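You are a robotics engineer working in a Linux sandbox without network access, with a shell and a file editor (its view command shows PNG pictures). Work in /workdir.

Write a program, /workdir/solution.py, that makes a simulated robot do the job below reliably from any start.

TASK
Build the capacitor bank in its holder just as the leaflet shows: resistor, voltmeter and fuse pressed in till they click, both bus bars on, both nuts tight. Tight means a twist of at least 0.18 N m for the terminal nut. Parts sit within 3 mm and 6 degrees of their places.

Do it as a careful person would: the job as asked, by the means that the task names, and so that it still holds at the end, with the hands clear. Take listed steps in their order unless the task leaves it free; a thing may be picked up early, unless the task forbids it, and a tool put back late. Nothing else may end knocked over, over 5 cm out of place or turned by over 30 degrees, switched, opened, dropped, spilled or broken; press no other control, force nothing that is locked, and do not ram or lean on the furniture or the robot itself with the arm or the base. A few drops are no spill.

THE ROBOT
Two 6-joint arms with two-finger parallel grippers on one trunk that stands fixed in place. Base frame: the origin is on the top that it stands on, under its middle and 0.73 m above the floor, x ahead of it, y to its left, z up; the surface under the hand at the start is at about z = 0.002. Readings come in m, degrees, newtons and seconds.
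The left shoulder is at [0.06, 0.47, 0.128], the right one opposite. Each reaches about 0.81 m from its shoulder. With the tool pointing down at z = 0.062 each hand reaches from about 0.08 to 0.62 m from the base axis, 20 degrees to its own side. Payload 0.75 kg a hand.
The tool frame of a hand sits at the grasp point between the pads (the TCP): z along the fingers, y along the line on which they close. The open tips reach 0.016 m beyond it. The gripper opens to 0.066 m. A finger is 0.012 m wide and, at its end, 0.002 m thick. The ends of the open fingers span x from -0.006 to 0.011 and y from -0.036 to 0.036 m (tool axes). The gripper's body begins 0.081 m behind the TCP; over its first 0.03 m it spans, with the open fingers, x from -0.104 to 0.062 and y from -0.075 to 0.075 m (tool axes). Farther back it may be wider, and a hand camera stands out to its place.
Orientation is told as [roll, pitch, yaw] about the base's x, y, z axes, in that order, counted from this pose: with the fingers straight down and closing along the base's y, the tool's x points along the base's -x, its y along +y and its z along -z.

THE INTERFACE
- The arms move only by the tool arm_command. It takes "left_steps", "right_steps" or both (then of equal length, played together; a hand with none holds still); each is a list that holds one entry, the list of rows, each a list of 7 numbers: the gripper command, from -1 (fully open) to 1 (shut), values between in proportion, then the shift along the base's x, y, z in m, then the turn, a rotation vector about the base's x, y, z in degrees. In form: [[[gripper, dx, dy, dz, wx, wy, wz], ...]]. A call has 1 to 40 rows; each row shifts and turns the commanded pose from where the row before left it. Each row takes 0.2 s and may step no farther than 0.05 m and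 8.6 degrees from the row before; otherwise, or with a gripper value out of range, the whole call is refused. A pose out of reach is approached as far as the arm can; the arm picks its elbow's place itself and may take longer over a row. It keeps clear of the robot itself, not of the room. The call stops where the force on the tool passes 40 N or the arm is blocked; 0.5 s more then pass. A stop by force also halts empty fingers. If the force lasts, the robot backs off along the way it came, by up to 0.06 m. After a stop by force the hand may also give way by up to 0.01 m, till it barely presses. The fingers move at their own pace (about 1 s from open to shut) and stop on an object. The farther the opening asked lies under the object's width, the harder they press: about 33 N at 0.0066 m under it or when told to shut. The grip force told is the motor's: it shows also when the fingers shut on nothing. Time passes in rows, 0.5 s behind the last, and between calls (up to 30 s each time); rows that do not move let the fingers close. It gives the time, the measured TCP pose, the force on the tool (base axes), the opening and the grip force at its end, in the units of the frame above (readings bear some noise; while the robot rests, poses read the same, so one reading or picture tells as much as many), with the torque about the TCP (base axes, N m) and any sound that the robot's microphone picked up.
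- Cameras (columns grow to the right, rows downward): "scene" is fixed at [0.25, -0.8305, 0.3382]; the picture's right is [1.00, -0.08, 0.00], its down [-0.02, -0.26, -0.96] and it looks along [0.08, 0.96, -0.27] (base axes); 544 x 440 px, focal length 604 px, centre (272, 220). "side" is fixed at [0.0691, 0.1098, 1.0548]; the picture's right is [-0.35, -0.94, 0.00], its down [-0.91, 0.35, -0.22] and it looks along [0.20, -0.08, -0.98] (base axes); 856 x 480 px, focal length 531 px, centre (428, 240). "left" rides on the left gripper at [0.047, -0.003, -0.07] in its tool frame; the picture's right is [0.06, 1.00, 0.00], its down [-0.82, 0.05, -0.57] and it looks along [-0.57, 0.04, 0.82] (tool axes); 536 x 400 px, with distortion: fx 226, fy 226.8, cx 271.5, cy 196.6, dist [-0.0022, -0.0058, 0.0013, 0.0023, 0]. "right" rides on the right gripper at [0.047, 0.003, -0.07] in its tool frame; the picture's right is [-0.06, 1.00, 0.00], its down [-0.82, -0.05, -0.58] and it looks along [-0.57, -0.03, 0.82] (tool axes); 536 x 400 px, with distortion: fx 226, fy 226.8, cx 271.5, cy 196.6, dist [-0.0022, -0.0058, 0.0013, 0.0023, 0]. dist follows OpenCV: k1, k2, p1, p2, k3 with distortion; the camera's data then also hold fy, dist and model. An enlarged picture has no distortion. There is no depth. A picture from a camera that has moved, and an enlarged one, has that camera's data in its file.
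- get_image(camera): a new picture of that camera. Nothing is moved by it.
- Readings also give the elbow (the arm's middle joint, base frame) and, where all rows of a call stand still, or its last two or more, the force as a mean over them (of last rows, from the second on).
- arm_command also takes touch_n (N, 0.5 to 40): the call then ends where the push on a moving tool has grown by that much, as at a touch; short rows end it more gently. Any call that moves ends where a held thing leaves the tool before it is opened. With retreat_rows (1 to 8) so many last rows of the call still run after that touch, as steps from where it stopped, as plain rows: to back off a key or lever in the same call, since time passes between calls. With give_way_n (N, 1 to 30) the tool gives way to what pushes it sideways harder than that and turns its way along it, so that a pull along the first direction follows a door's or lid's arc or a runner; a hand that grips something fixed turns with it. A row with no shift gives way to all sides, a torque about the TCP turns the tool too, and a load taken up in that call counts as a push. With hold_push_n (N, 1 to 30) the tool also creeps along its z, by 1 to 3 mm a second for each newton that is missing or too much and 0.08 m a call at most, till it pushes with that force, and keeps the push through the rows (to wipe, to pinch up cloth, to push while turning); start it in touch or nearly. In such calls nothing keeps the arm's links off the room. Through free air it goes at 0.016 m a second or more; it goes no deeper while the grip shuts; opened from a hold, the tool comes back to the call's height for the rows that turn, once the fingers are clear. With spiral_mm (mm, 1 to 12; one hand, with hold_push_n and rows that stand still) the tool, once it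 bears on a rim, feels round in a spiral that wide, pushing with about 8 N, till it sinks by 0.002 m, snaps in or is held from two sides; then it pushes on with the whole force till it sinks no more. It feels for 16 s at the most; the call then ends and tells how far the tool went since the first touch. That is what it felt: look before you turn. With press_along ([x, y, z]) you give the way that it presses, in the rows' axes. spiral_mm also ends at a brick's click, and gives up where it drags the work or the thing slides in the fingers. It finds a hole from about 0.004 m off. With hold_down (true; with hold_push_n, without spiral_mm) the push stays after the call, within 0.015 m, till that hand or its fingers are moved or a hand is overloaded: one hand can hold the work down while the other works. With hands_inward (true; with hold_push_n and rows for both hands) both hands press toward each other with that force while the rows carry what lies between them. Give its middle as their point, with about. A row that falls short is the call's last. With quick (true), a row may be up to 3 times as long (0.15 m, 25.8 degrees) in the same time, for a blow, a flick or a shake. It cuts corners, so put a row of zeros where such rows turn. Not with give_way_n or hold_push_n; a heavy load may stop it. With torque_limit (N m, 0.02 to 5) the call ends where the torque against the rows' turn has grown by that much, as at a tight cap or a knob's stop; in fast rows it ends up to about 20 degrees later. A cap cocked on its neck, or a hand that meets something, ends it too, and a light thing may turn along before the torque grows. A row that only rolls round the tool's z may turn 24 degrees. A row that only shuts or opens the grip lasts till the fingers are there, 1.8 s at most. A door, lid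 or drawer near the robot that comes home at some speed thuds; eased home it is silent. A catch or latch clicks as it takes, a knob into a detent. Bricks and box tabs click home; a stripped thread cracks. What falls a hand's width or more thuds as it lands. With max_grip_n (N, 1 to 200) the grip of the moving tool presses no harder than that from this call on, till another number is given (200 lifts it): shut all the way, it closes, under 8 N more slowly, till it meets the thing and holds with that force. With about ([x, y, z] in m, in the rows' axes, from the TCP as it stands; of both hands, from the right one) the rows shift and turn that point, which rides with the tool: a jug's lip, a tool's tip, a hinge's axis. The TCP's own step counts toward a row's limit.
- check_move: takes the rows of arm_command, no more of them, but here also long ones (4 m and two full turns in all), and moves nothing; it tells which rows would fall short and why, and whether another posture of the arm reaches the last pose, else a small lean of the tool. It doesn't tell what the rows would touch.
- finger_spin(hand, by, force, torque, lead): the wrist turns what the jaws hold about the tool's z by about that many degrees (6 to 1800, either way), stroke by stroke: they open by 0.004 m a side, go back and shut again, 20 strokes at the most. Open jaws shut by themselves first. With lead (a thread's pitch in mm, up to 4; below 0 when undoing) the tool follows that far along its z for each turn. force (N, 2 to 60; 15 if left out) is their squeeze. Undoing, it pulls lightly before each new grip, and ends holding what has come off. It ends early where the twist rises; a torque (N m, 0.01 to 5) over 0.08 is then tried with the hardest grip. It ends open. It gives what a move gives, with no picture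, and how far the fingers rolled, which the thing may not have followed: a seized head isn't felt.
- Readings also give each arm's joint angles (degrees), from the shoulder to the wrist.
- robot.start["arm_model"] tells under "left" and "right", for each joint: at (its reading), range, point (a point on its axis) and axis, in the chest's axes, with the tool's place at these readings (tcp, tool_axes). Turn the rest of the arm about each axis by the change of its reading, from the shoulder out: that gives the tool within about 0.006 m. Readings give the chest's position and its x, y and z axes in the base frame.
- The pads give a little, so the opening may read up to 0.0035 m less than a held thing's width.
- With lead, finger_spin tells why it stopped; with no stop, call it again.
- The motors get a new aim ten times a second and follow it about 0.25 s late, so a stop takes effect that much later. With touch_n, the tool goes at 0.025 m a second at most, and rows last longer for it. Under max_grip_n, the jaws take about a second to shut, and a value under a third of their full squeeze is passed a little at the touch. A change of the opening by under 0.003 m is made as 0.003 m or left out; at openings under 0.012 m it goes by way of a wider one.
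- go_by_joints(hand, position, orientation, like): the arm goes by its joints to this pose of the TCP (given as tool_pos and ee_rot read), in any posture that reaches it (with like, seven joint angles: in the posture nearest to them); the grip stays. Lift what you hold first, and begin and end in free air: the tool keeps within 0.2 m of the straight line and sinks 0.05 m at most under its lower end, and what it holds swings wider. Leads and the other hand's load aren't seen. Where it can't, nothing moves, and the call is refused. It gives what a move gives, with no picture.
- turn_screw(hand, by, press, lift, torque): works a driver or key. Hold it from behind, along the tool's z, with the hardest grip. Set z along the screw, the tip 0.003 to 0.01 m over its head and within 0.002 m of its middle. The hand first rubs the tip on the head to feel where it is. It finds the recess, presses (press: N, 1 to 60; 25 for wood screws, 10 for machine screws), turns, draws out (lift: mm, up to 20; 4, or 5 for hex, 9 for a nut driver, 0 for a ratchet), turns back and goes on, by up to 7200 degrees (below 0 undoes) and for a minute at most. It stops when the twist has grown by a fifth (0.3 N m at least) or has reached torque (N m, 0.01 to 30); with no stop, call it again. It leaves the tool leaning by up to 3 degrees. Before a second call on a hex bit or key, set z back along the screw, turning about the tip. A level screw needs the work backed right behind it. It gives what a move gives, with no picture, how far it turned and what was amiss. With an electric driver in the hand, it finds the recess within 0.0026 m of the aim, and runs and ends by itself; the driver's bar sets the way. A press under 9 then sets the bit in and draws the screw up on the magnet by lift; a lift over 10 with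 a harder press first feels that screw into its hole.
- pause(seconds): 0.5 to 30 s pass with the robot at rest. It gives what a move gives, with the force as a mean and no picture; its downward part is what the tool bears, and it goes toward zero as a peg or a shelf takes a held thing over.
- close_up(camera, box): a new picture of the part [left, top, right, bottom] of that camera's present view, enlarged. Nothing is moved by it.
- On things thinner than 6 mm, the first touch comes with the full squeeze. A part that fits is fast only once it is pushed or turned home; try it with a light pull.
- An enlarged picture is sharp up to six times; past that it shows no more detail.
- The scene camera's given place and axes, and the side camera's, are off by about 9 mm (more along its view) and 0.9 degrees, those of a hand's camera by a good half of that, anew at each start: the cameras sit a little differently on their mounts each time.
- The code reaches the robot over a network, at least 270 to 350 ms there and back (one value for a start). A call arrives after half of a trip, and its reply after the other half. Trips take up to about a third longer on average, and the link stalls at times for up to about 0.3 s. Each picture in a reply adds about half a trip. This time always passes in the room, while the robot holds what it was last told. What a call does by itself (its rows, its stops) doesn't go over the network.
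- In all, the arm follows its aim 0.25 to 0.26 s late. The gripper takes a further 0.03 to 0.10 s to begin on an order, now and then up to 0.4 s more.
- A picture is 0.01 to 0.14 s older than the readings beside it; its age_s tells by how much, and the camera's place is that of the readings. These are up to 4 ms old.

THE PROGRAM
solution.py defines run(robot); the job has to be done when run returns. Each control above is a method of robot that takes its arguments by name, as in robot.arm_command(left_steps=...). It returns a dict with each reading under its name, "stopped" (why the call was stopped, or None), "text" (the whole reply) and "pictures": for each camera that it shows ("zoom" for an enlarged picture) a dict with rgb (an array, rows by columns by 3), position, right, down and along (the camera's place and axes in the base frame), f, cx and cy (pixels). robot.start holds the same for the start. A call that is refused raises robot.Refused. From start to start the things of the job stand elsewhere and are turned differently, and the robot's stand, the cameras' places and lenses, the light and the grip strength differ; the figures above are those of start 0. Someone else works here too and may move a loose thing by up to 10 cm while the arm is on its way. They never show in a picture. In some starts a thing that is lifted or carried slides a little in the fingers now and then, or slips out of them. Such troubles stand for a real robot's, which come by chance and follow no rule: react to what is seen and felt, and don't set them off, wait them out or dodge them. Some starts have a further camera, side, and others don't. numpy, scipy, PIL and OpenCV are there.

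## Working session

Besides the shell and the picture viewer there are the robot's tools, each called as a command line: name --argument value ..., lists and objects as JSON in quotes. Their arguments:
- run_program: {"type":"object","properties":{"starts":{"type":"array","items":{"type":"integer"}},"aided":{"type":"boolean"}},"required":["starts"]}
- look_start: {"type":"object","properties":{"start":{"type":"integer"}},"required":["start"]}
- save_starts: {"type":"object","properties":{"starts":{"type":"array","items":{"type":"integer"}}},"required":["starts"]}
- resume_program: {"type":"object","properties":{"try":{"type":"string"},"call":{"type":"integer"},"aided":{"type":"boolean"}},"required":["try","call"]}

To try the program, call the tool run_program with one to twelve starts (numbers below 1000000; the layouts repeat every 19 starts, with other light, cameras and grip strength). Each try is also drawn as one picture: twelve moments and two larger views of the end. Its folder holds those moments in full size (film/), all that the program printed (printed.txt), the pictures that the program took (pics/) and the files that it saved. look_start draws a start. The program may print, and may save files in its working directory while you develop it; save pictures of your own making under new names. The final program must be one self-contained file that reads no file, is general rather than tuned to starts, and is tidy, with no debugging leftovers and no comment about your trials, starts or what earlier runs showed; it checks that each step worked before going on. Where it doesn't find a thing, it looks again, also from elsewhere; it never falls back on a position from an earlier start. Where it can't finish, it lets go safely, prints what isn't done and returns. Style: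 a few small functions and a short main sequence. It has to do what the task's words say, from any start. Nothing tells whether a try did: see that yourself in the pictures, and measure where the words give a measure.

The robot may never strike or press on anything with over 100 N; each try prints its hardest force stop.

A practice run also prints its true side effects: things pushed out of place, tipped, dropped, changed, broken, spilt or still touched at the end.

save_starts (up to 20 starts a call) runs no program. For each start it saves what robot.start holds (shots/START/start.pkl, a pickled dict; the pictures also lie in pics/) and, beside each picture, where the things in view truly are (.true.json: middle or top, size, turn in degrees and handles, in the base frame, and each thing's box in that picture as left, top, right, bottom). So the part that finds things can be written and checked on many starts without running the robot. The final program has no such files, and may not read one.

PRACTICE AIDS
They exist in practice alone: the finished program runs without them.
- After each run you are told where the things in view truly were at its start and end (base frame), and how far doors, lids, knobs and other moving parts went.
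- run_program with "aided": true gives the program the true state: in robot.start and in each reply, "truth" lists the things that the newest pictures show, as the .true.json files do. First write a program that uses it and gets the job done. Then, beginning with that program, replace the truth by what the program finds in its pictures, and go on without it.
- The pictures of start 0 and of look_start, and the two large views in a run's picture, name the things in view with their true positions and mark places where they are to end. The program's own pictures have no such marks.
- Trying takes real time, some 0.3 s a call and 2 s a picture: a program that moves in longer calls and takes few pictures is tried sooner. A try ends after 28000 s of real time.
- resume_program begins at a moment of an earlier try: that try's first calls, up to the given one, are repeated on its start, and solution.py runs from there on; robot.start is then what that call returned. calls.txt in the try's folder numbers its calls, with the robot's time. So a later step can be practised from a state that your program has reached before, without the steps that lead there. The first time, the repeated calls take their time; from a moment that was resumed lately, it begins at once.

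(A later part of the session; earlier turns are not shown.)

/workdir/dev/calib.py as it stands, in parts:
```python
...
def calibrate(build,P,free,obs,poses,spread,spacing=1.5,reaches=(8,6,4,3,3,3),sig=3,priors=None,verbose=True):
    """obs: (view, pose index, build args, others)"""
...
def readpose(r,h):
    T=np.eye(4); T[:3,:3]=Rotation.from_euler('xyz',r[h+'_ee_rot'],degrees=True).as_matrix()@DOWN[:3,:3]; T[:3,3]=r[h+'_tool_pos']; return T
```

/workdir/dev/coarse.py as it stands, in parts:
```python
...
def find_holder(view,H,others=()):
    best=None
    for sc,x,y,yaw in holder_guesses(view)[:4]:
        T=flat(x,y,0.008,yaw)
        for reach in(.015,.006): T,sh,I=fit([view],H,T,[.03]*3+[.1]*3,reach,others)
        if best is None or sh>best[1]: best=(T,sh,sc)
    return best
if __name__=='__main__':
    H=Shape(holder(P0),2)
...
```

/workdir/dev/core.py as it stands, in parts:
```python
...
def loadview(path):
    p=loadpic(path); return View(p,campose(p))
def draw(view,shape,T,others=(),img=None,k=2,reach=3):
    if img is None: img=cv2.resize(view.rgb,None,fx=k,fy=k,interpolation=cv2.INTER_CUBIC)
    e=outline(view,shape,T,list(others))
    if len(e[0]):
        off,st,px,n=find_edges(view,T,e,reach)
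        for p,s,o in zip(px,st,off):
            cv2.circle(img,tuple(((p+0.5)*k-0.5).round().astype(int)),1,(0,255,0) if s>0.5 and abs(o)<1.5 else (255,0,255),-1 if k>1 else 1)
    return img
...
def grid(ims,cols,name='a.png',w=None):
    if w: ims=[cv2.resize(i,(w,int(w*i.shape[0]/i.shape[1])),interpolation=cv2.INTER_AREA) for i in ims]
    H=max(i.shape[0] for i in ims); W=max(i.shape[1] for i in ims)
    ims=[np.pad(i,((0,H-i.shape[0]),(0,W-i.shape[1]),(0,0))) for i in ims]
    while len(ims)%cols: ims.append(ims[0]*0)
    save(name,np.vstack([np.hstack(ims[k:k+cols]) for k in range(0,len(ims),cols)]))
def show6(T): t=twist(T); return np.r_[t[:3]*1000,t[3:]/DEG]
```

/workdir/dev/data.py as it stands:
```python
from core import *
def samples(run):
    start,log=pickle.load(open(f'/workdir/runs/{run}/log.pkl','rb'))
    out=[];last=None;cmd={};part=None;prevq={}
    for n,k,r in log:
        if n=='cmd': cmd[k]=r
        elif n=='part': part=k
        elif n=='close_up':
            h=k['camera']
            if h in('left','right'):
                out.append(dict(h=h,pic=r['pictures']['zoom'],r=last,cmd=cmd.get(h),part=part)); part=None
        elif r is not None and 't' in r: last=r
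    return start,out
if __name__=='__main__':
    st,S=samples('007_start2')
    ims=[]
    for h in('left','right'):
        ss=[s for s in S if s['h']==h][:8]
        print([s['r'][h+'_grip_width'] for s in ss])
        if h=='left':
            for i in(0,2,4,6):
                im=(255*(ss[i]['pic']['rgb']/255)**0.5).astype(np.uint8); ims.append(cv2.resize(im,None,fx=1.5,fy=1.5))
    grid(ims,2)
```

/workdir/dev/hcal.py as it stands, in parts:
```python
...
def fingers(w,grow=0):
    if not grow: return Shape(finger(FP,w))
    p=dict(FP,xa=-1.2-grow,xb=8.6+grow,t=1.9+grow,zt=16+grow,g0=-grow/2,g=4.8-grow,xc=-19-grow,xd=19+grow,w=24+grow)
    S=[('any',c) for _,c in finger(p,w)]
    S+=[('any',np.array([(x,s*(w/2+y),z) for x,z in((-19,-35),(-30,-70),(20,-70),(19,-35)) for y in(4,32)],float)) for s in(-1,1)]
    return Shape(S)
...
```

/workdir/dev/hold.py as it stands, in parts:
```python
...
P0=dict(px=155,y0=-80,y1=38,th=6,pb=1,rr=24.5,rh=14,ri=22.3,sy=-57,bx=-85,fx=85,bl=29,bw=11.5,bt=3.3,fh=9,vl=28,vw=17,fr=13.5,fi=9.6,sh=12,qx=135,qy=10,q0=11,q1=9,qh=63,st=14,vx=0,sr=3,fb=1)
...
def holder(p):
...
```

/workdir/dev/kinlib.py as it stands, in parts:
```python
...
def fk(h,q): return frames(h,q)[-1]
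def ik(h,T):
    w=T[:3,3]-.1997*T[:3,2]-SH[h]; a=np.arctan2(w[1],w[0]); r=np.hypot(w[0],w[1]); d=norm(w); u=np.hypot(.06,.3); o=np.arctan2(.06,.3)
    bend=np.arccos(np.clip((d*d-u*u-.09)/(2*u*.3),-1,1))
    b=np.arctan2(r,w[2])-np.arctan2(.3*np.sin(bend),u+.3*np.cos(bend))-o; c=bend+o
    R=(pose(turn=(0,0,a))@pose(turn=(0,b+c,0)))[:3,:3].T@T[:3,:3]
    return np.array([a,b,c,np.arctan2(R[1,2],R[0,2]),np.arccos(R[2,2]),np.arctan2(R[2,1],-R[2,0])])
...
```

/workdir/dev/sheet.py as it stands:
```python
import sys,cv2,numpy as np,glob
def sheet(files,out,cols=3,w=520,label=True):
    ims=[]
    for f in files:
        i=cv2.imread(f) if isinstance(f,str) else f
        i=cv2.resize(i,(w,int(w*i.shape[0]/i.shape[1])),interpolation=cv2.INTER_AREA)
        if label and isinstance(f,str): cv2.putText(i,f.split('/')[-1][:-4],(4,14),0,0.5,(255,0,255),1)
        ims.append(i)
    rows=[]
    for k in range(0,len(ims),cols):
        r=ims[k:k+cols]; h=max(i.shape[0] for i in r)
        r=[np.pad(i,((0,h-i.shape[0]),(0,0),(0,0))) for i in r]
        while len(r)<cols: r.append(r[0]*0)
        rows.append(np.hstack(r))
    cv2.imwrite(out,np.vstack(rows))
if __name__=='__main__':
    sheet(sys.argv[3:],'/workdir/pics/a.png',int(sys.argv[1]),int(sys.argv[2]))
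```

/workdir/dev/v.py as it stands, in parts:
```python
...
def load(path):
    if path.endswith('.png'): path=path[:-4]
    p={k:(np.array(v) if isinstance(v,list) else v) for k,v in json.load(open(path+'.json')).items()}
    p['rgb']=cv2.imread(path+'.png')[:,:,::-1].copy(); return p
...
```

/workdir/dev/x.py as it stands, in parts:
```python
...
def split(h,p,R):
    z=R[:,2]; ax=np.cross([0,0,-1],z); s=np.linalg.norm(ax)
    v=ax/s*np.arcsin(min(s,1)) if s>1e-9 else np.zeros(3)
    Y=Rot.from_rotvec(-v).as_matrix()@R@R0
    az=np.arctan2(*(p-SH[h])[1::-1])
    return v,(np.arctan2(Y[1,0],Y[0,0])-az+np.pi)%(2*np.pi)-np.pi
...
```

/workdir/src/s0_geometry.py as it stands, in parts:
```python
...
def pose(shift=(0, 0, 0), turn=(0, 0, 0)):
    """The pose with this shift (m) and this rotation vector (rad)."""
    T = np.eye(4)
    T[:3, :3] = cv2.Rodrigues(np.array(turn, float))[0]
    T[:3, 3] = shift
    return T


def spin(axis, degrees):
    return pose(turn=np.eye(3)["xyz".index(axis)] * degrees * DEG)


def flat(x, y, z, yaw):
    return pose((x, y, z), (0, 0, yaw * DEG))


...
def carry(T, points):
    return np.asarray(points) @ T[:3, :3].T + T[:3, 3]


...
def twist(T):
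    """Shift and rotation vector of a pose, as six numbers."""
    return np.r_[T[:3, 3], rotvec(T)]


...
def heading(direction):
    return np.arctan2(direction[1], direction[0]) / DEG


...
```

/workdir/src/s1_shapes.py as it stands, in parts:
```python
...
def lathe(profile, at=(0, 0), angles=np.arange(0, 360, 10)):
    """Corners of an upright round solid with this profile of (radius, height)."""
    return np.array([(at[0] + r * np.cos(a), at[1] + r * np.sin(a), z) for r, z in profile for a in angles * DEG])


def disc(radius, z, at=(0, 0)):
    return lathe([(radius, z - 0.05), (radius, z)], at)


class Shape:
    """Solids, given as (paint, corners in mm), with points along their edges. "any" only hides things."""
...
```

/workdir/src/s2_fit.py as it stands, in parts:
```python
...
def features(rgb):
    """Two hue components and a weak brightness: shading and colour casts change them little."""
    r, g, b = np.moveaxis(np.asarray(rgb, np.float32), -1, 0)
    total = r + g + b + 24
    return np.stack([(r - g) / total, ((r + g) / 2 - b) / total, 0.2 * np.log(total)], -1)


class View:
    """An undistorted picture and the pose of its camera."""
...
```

View /workdir/pics/a.png

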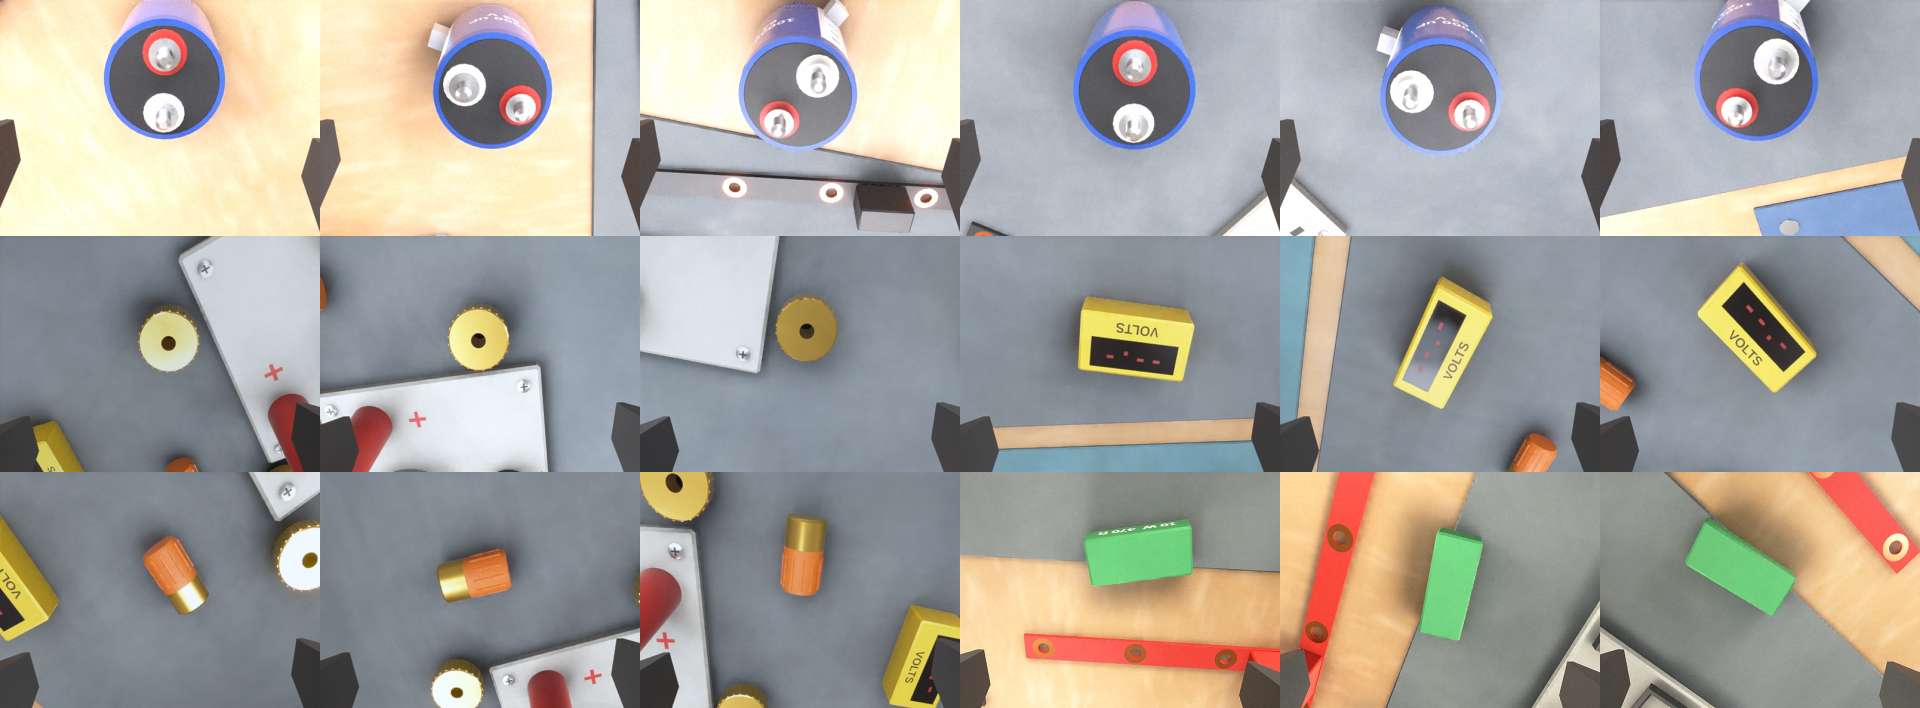

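View /workdir/pics/b.png

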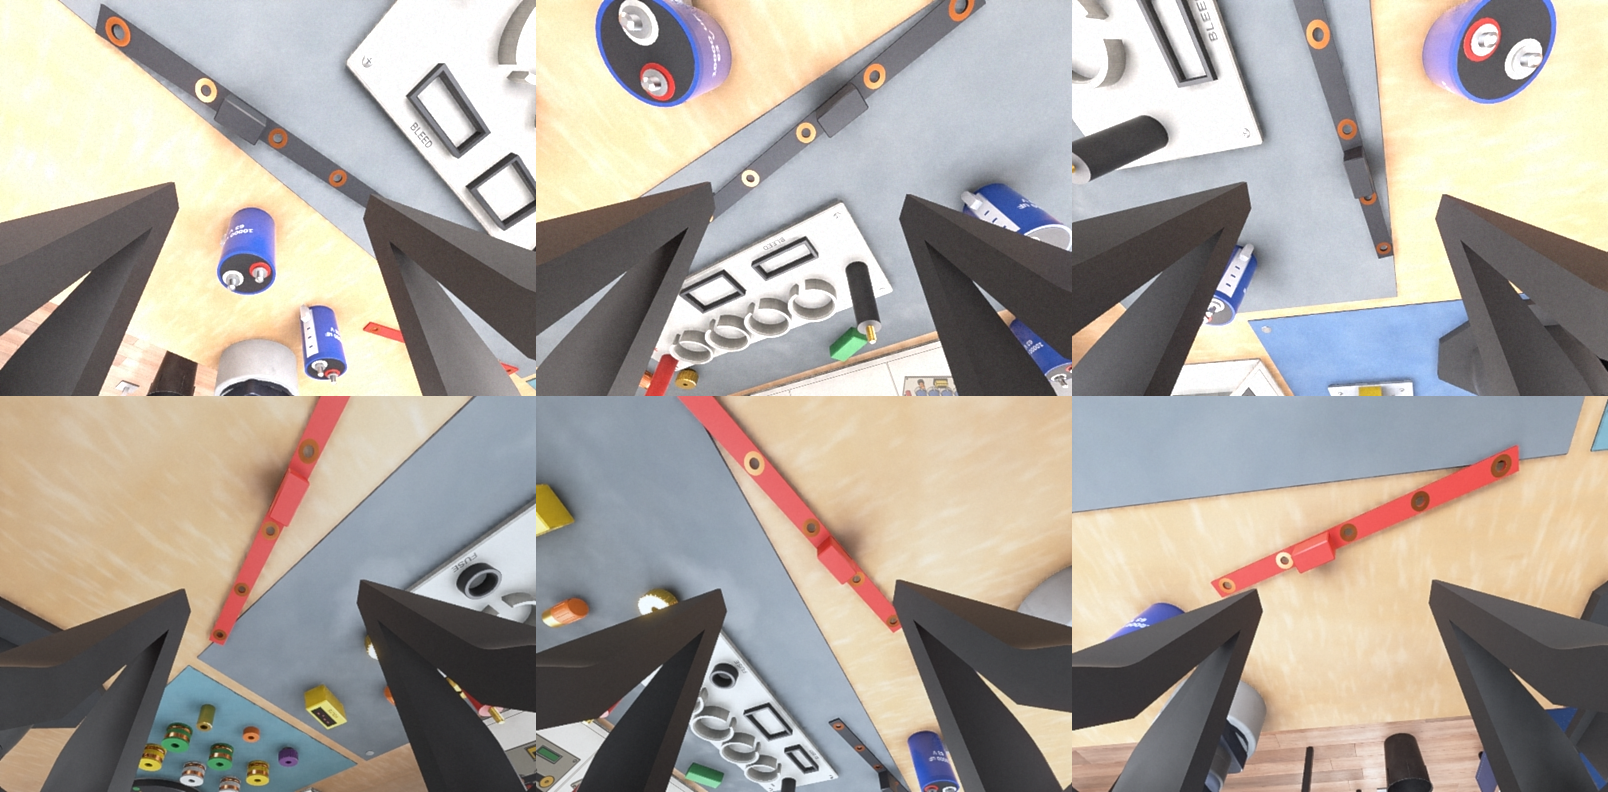

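```bash
cd /workdir/dev; cat > lay.py <<'E'
from coarse import *
MINE=('can capacitor','red bus bar','black bus bar','terminal nut','voltmeter','bleed resistor','fuse cartridge')
def things(s):
    out={}
    for f in glob.glob(f'/workdir/shots/{s}/pics/*.true.json'):
        for t in json.load(open(f))['things']: out[(t['name'],tuple(t.get('centre',t.get('top',[0]*3))))]=t
    return list(out.values())
if __name__=='__main__':
    H=Shape(holder(P0),2); ims=[]; HH={}
    col={'can capacitor':(0,0,255),'red bus bar':(255,0,0),'black bus bar':(0,0,0),'terminal nut':(200,160,0),'voltmeter':(255,230,0),'bleed resistor':(0,180,0),'fuse cartridge':(255,120,0),'leaflet':(150,150,150)}
    for s in range(19):
        v=loadview(f'/workdir/shots/{s}/pics/000_side'); T,sh,sc=find_holder(v,H); HH[s]=T
        im=np.full((270,480,3),255,np.uint8); P=lambda p:(int(240-p[1]*330),int(255-p[0]*330))
        def rect(c,sz,yaw,cl,th=1):
            q=carry(flat(c[0],c[1],0,yaw),[(a*sz[0]/2,b*sz[1]/2,0) for a,b in((1,1),(1,-1),(-1,-1),(-1,1))]); cv2.polylines(im,[np.array([P(p) for p in q])],True,cl,th)
        rect(carry(T,(0,-.022,0)),(.31,.12),heading(T[:3,0]),(90,90,90))
        th=things(s)+[t for t in things(s+19)]
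        L=sorted({(t['centre'][0],t['centre'][1],t['yaw']) for t in th if t['name']=='leaflet'},key=lambda a:a[1])
        print(s,show6(T)[[0,1,5]].round(0),L)
        for t in th:
            if 'centre' not in t: continue
            sz=t['size']
            if t['name']=='fuse cartridge': sz=(.018,.032)
            rect(t['centre'],sz,t['yaw'],col.get(t['name'],(255,0,255)),2 if t['name'] in MINE else 1)
        for y in(-.47,.47): cv2.circle(im,P((.06,y)),int(.59*330),(170,220,220),1)
        cv2.putText(im,str(s),(3,15),0,.5,(0,0,0),1); cv2.rectangle(im,(0,0),(479,269),(0,0,0))
        ims.append(im)
    pickle.dump(HH,open('HH.pkl','wb'))
    grid(ims,4)
E
python3 lay.py
```

```text
0 [367. -30. -90.] [(0.624, -0.011, -88.0)]
1 [383. -36. -90.] [(0.626, -0.063, -92.0), (0.493, 0.6, -90.0)]
2 [375.  11. -90.] [(0.625, 0.009, -91.0)]
3 [374. -50. -90.] [(0.493, 0.6, -90.0)]
4 [ 371. -132.  -90.] [(0.494, 0.5, -90.0)]
5 [355.  26. -90.] [(0.616, -0.07, -92.0)]
6 [380. -51. -90.] [(0.622, -0.022, -92.0)]
7 [372.  63. -90.] [(0.619, 0.06, -90.0)]
8 [374.  40. -91.] [(0.625, 0.067, -89.0)]
9 [369. -24. -89.] [(0.624, -0.042, -91.0)]
10 [368.  63. -90.] [(0.622, 0.091, -92.0)]
11 [366. -36. -90.] [(0.623, 0.017, -89.0)]
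12 [369.  60. -90.] []
13 [367.  55. -91.] [(0.624, 0.038, -91.0)]
14 [367.  66. -90.] [(0.628, 0.076, -92.0)]
15 [385. -64. -91.] [(0.627, -0.025, -90.0)]
16 [383.  63. -90.] [(0.619, 0.045, -89.0)]
17 [373.  66. -90.] [(0.619, 0.021, -90.0)]
18 [383. -48. -90.] [(0.611, -0.041, -89.0)]
```

View /workdir/pics/a.png

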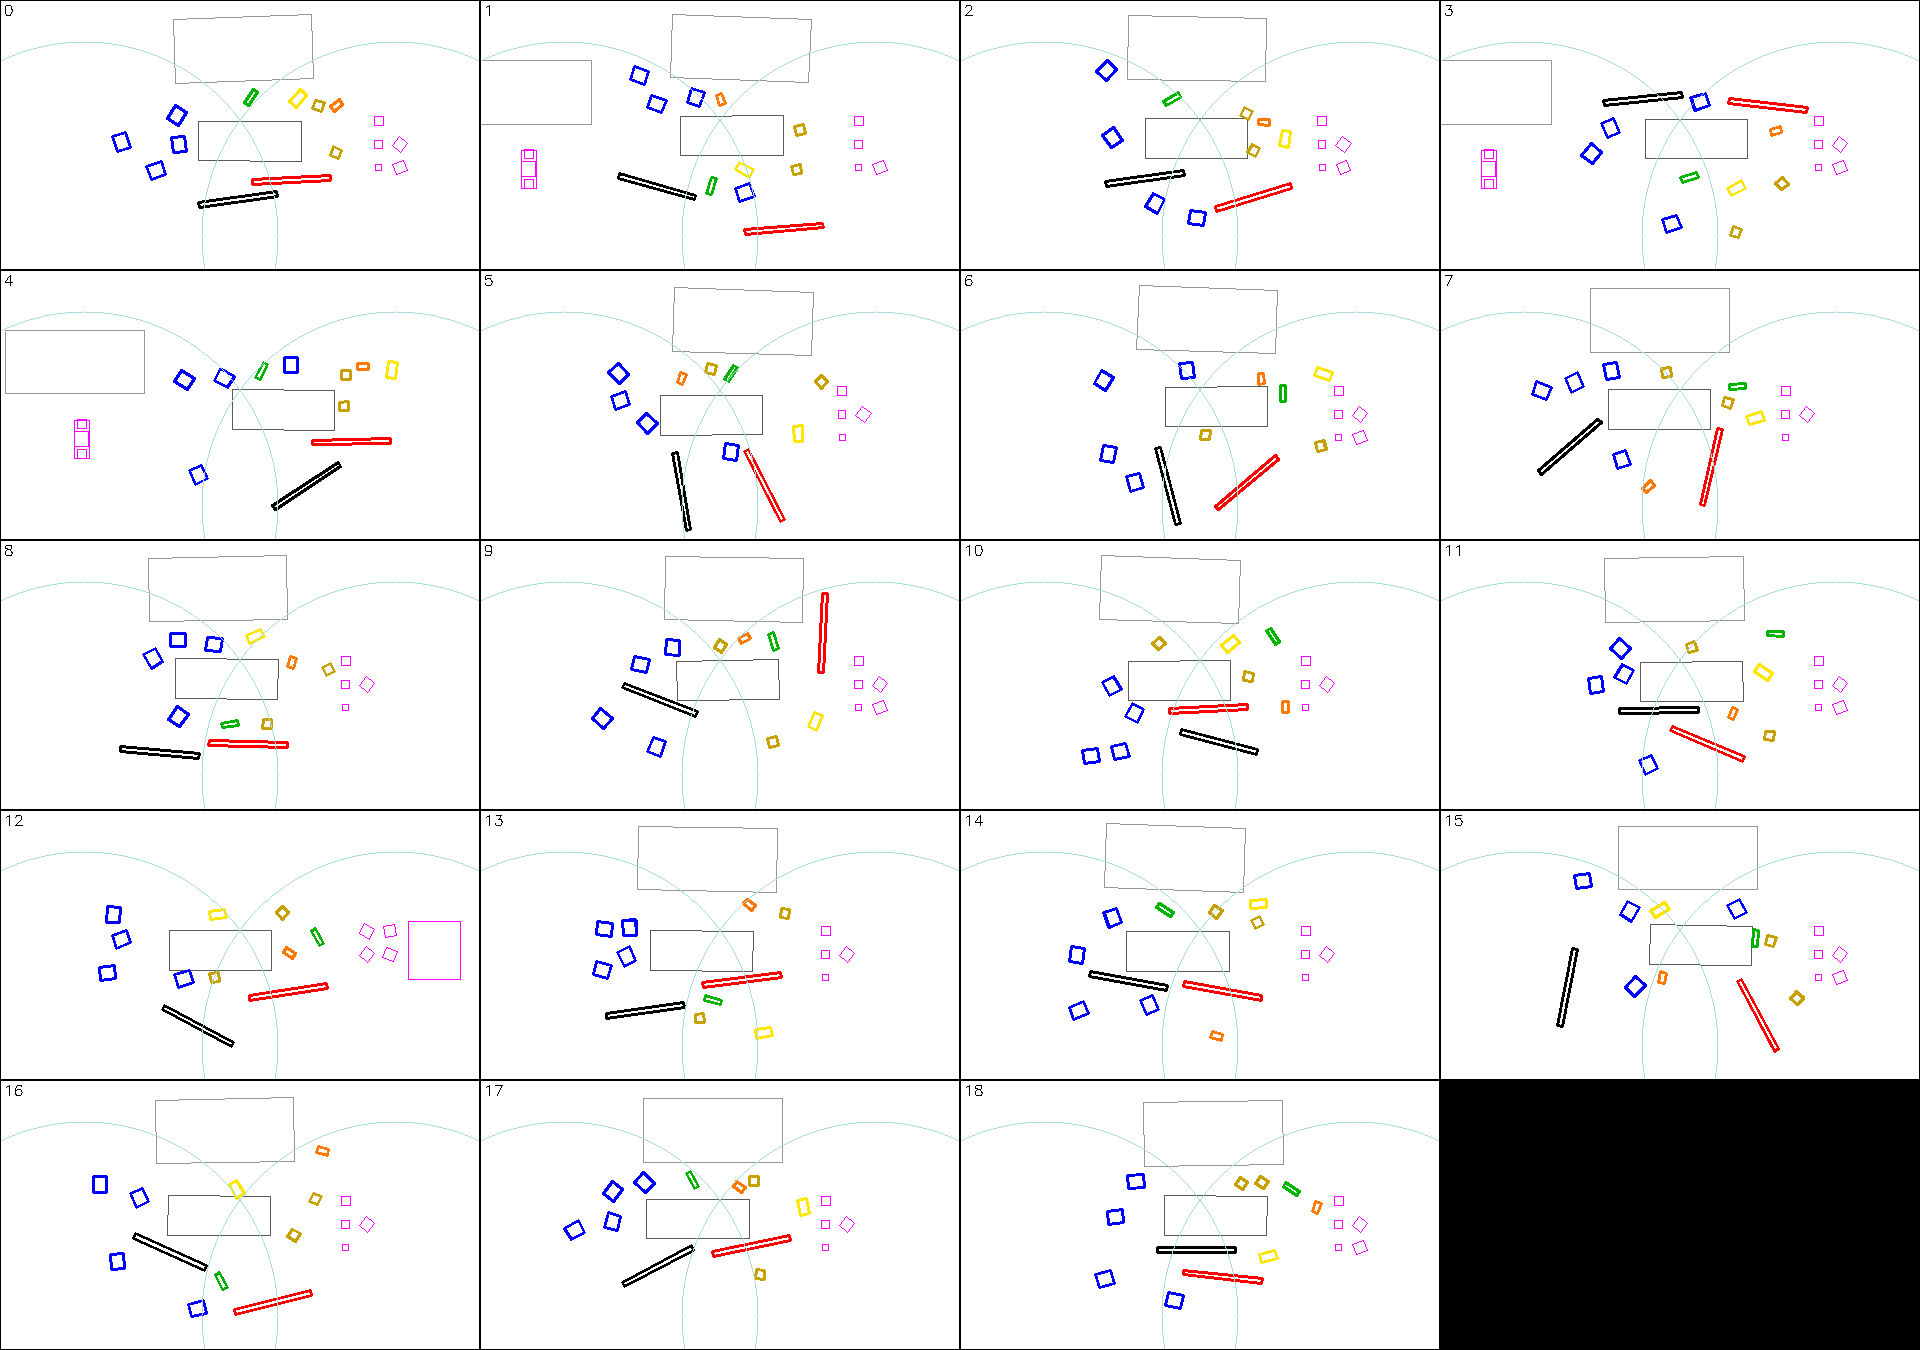

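```bash
cd /workdir; D=runs/005_start4/pics; python3 dev/sheet.py 5 384 $D/0{06,07,08,09,10,11,12,14,15,18,19,23,24,30,33,36,40,41,45,48}_zoom.png
```

```text
(no output)
```

View /workdir/pics/a.png

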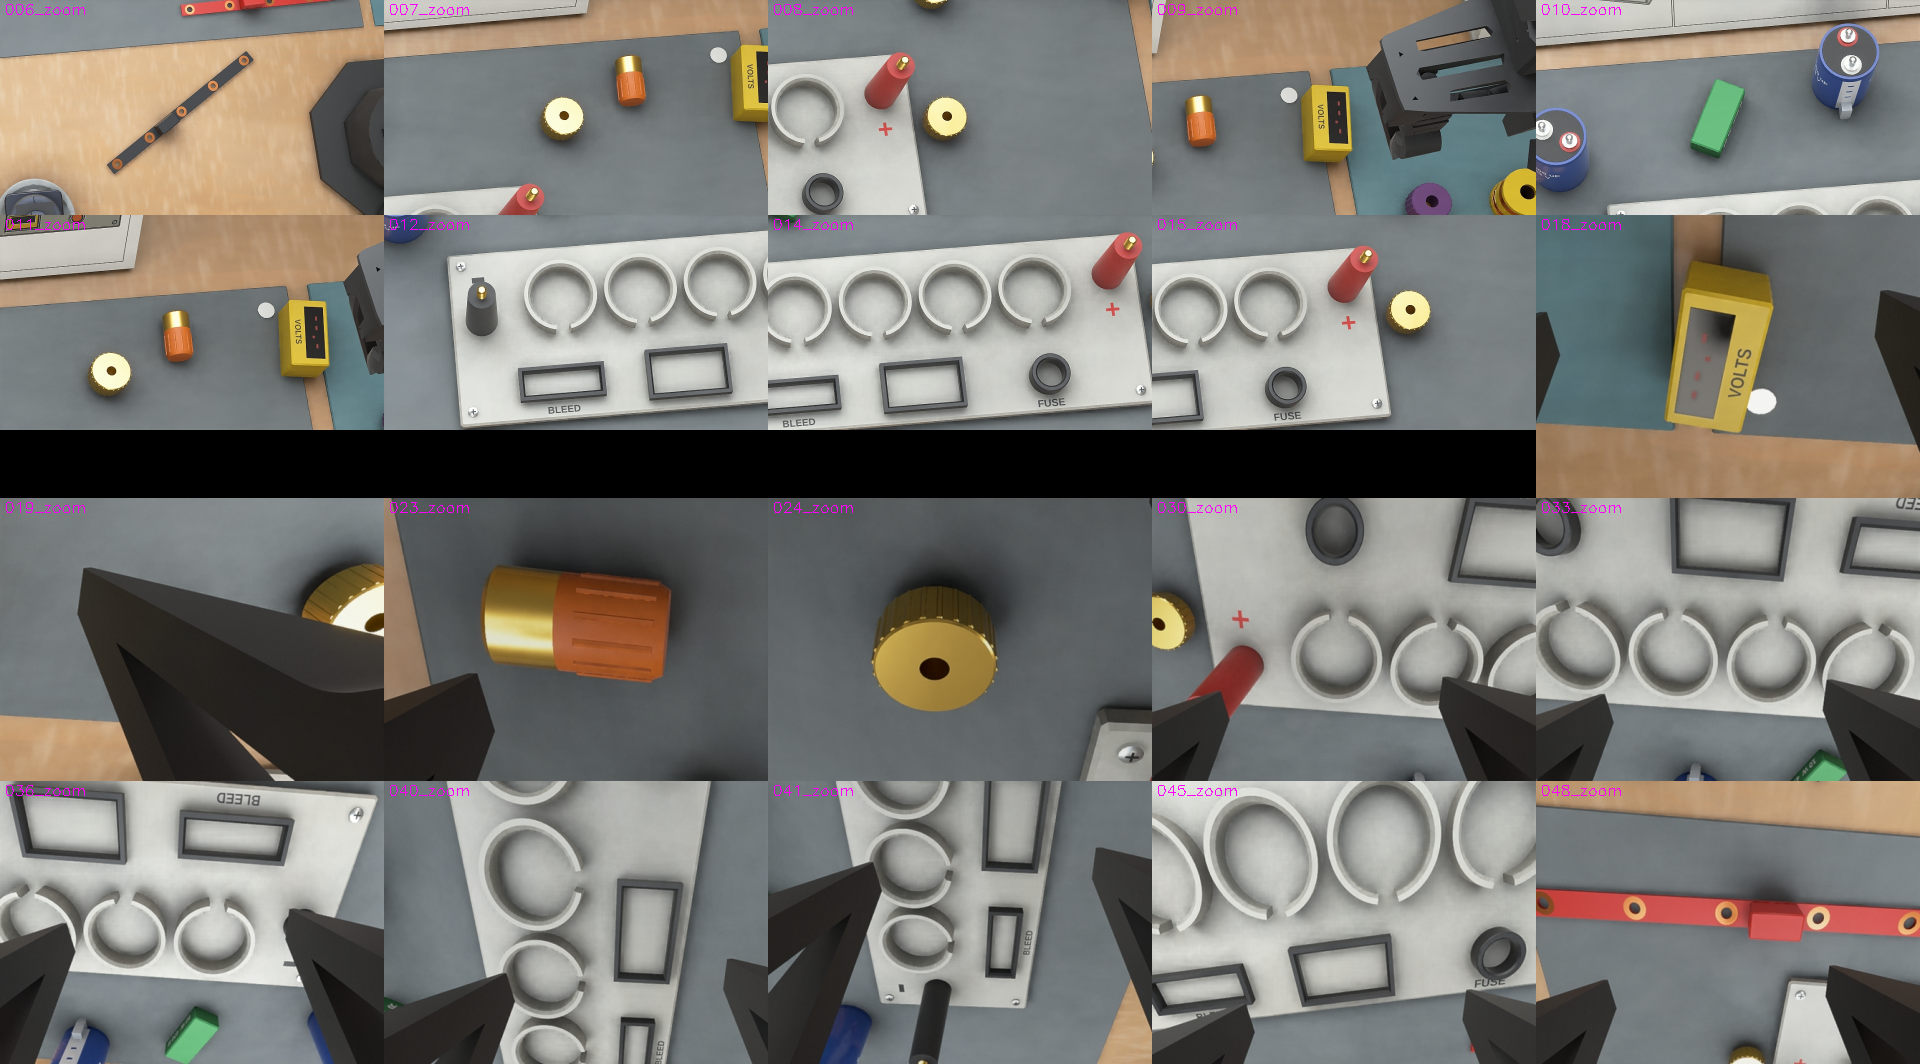

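```bash
cd /workdir/dev; cat > p2.py <<'E'
from kinlib import *
from calib import readpose
from scipy.optimize import least_squares
S=[s for s in pickle.load(open('kin.pkl','rb')) if s['share']>.7]
for s in S: s['q']=ik(s['h'],s['tool'])
W=np.r_[[1000]*3,[1/DEG*2]*3]
A=[s for s in pickle.load(open('hcal.pkl','rb')) if s['part'] is not None]
for run in('007_start2','007_start8','007_start11'):
    R=[s for s in S if s['run']==run]
    def res(x):
        H=flat(x[0],x[1],.007,x[2]/DEG); o=[]
        for s in R:
            y=x[3+12*(s['h']=='right'):][:12]
            o.append(twist(inv(fk(s['h'],s['q']+y[:6])@pose(y[6:9],y[9:12]))@H@s['cam_in_H']@inv(s['mount'])))
        return np.r_[(np.array(o)*W).ravel(),x[3:]*np.tile(np.r_[[5]*6,[300]*3,[50]*3],2)]
    x=np.zeros(27); x[:3]=.37,R[0]['H0'][1,3],-np.pi/2
    x=least_squares(res,x,loss='soft_l1').x
    for s in A:
        if s['run']==run:
            y=x[3+12*(s['h']=='right'):][:12]; h=s['h']
            s['T']=fk(h,ik(h,readpose(s['r'],h))+y[:6])@pose(y[6:9],y[9:12]); s['cam']=s['T']@s['mount']
pickle.dump([{k:s[k] for k in('run','h','part','pic','T','cam')} for s in A],open('parts.pkl','wb'))
E
python3 p2.py
cat > parts.py <<'E'
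from calib import *
from hcal import fingers
PAINTS.update(lid=(65,65,68),steel=(200,200,205))
PAINT_FEATURES.update({k:features(v) for k,v in PAINTS.items()})
def can(p):
    S=[('blue',lathe([(p['r']-p['b'],0),(p['r'],p['b']),(p['r'],p['h']-.3),(p['r']-.3,p['h'])])),('lid',disc(p['lr'],p['h']+.1)),
       ('key',box((-p['kw'],p['kw']),(-p['kl'],-19),(p['k0'],p['k1']))),('any',box((-7.5,7.5),(-20.3,-18),(p['k1'],58)))]
    for s,c in((-1,'white'),(1,'red')):
        at=(0,s*p['ty'])
        S+=[(c,lathe([(p['tr'],p['h']),(p['tr'],p['th'])],at)),('any',lathe([(5,p['h']),(5,64),(2.6,71)],at))]
    return S
def bar(p,c):
    S=[(c,box((-p['l'],p['l']),(-p['w'],p['w']),(0,p['t']))),(c,box((p['g0'],p['g1']),(-p['gw'],p['gw']),(p['t'],p['gh']),1))]
    for x in range(-2,3): S+=[('copper',disc(p['wr'],p['t']+.1,(x*p['pitch'],0))),('any',disc(4,p['t']+.2,(x*p['pitch'],0)))]
    return S
def nut(p): return [('brass',lathe([(p['r'],p['z0']),(p['r'],p['h']-1),(p['rt'],p['h'])])),('hole',disc(p['hr'],p['h']+.1)),('any',lathe([(7,0),(7,3)]))]
def meter(p): return [('yellow',box((-p['l'],p['l']),(-p['w'],p['w']),(0,p['h']),1)),('glass',box((-p['gl'],p['gl']),(p['g0'],p['g1']),(p['h'],p['h']+.1)))]
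def resistor(p): return [('green',box((-p['l'],p['l']),(-p['w'],p['w']),(0,p['h']),.8))]
def fuse(p): return [('brass',lathe([(p['r']-1,0),(p['r'],1.2),(p['r'],p['m'])])),('orange',lathe([(p['r2'],p['m']),(p['r2'],p['h']-1.2),(p['r2']-1,p['h'])]))]
M={'can capacitor':(can,dict(r=20,b=1,h=60,lr=18,kw=3.5,kl=26,k0=1,k1=12,ty=10,tr=6.5,th=61.5),['r','h','lr','kw','kl','k0','k1','ty','tr','th']),
 'bus bar':(bar,dict(l=119,w=7.5,t=3,g0=-41,g1=-13,gw=6,gh=27,wr=6.5,pitch=54),['l','w','t','g0','g1','gw','gh','wr','pitch']),
 'terminal nut':(nut,dict(r=13.3,z0=3,h=18,rt=12.5,hr=3.2),['r','z0','h','hr']),
 'voltmeter':(meter,dict(l=24,w=13,h=24,gl=19,g0=-2,g1=10),['l','w','h','gl','g0','g1']),
 'bleed resistor':(resistor,dict(l=25,w=7.5,h=22),['l','w','h']),
 'fuse cartridge':(fuse,dict(r=8.7,r2=9,m=13,h=32),['r','r2','m','h'])}
if __name__=='__main__':
    A=pickle.load(open('parts.pkl','rb')); F=fingers(66,1); ims=[]; out={}
    for name,(build,P,free) in M.items():
        obs=[];poses=[];tr=[]
        for i in range(0,len(A),3):
            t=A[i]['part']
            if name not in t['name']: continue
            args=(t['name'].split()[0],) if name=='bus bar' else ()
            sh=Shape(build(P,*args)); vs=[View(s['pic'],s['cam']) for s in A[i:i+3]]; c=t['centre']
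            C=[]
            for yaw in(0,90,180,270):
                if t['tilt']>80: T=flat(*c,t['yaw']+yaw)@spin('x',90)@pose((0,0,-t['size'][2]/2))
                else: T=flat(c[0],c[1],t['foot_top_z'][0],t['yaw']+yaw)
                T0=T
                for reach in(.008,.003): T,s_,_=fit(vs,sh,T,[.005]*3+[.05]*3,reach,prior=T0)
                C.append((s_,yaw,T,T0))
            s_,yaw,T,T0=max(C,key=lambda c:c[0]); tr.append((yaw,T0))
            for v,s in zip(vs,A[i:i+3]): obs.append((v,len(poses),args,[(F,s['T'])]))
            poses.append(T)
        print(name)
        P,poses,sh=calibrate(build,P,free,obs,poses,[.003]*3+[.03]*3,spacing=1,reaches=(6,4,3,3,3))
        out[name]=P
        for T,(yaw,T0),s in zip(poses,tr,np.reshape(sh,(-1,3))): print('  ',yaw,show6(inv(T0)@T),s)
        ims+=[draw(o[0],Shape(build(P,*o[2])),poses[o[1]],o[3],k=1) for o in obs[:2]]
    grid(ims,4,w=480); pickle.dump(out,open('PP.pkl','wb'))
E
python3 parts.py
```

```text
can capacitor
share 0.34 median miss 0.56
r=20.03(0.02), h=60.11(0.44), lr=17.98(0.01), kw=3.65(0.11), kl=26.12(0.14), k0=1.46(0.93), k1=14.40(1.04), ty=9.97(0.03), tr=6.87(0.03), th=61.16(0.46)
   0 [-2.71  4.35 -2.59 -0.09  0.15 -0.3 ] [0.06 0.07 0.76]
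   180 [-1.38 -0.23 -3.8  -0.98 -0.06  0.04] [0.08 0.09 0.56]
   0 [ 2.07  6.43 -2.96  1.98 -0.11  0.86] [0.07 0.18 0.78]
   0 [-1.53  1.65 -2.07  0.11  0.31 -0.31] [0.14 0.87 0.15]
   0 [-0.36  3.37 -3.01 -0.12 -0.11  1.47] [0.13 0.87 0.13]
   0 [ 2.05  4.16 -1.92 -0.35  0.14 -0.19] [0.12 0.88 0.28]
   0 [ 0.19  5.09 -1.74 -0.1  -0.23 -1.87] [0.12 0.73 0.19]
   180 [-3.75 -4.86 -2.65  1.08  0.15 -1.42] [0.74 0.05 0.08]
   180 [ 3.5  -4.66 -2.61  0.43  0.42  0.68] [0.65 0.14 0.09]
   180 [-1.92 -4.8  -3.04  1.74  0.07 -1.25] [0.83 0.13 0.1 ]
bus bar
share 0.68 median miss 0.46
l=118.93(0.22), w=7.42(0.06), t=2.96(0.58), g0=-41.12(0.29), g1=-13.35(0.27), gw=6.24(0.20), gh=27.73(0.86), wr=6.47(0.07), pitch=53.98(0.09)
   180 [-0.13  3.93 -4.19  2.57 -0.27 -0.11] [0.81 0.82 0.24]
   180 [ 0.45  1.07  0.4   0.84 -0.72 -0.3 ] [0.15 0.93 0.78]
   180 [-0.19  1.34 -2.98 -0.47 -0.05  0.89] [0.79 1.   0.43]
   180 [ 3.63  0.34  1.66 -0.74 -0.02 -0.96] [0.82 0.81 0.15]
   180 [-1.6  -3.05 -1.56  0.73 -0.58 -0.5 ] [0.77 0.81 0.91]
terminal nut
share 0.56 median miss 0.84
r=13.54(0.03), z0=4.44(1.16), h=17.50(1.14), hr=3.11(0.03)
   0 [-1.93  2.53  2.83  1.9   0.12  0.24] [0.86 0.38 0.11]
   0 [-2.11 -1.96  1.8  -0.78  0.77  0.29] [0.16 0.61 0.24]
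   270 [ 0.27 -0.93 -0.26  0.16  0.17 -0.2 ] [0.97 0.47 0.82]
   0 [-0.32  0.06  1.38  2.83  3.79  0.16] [0.67 0.81 0.62]
   0 [ 0.81 -3.04 -1.37  2.16 -0.74 -0.07] [0.61 0.46 0.64]
voltmeter
share 0.58 median miss 0.44
l=24.07(0.05), w=13.03(0.05), h=23.04(0.43), gl=18.94(0.09), g0=-2.39(0.07), g1=9.61(0.07)
   0 [-2.54  0.38  0.42  0.33 -0.52 -0.68] [0.64 0.4  0.71]
   0 [ 4.8   3.19 -1.64  0.06 -1.45  0.36] [0.3  0.72 0.68]
bleed resistor
share 0.58 median miss 0.27
l=24.81(0.06), w=7.49(0.37), h=21.92(0.14)
   180 [-0.54 -4.45  0.14 -0.14  0.68 -0.2 ] [0.55 0.18 0.98]
   180 [-6.75 -3.81 -0.93  0.42 -0.85  0.71] [0.72 0.74 0.33]
fuse cartridge
share 0.58 median miss 0.81
r=8.71(0.05), r2=9.09(0.04), m=12.67(0.09), h=31.67(0.08)
   90 [-0.8  -1.46 -1.61 -1.52  1.26  0.31] [0.34 0.91 0.27]
   90 [-0.29 -1.84  0.08 -1.47  0.32 -0.25] [0.83 0.88 0.43]
   90 [-2.48 -2.57 -3.19 -0.66  0.57  0.04] [0.49 0.52 0.52]
```

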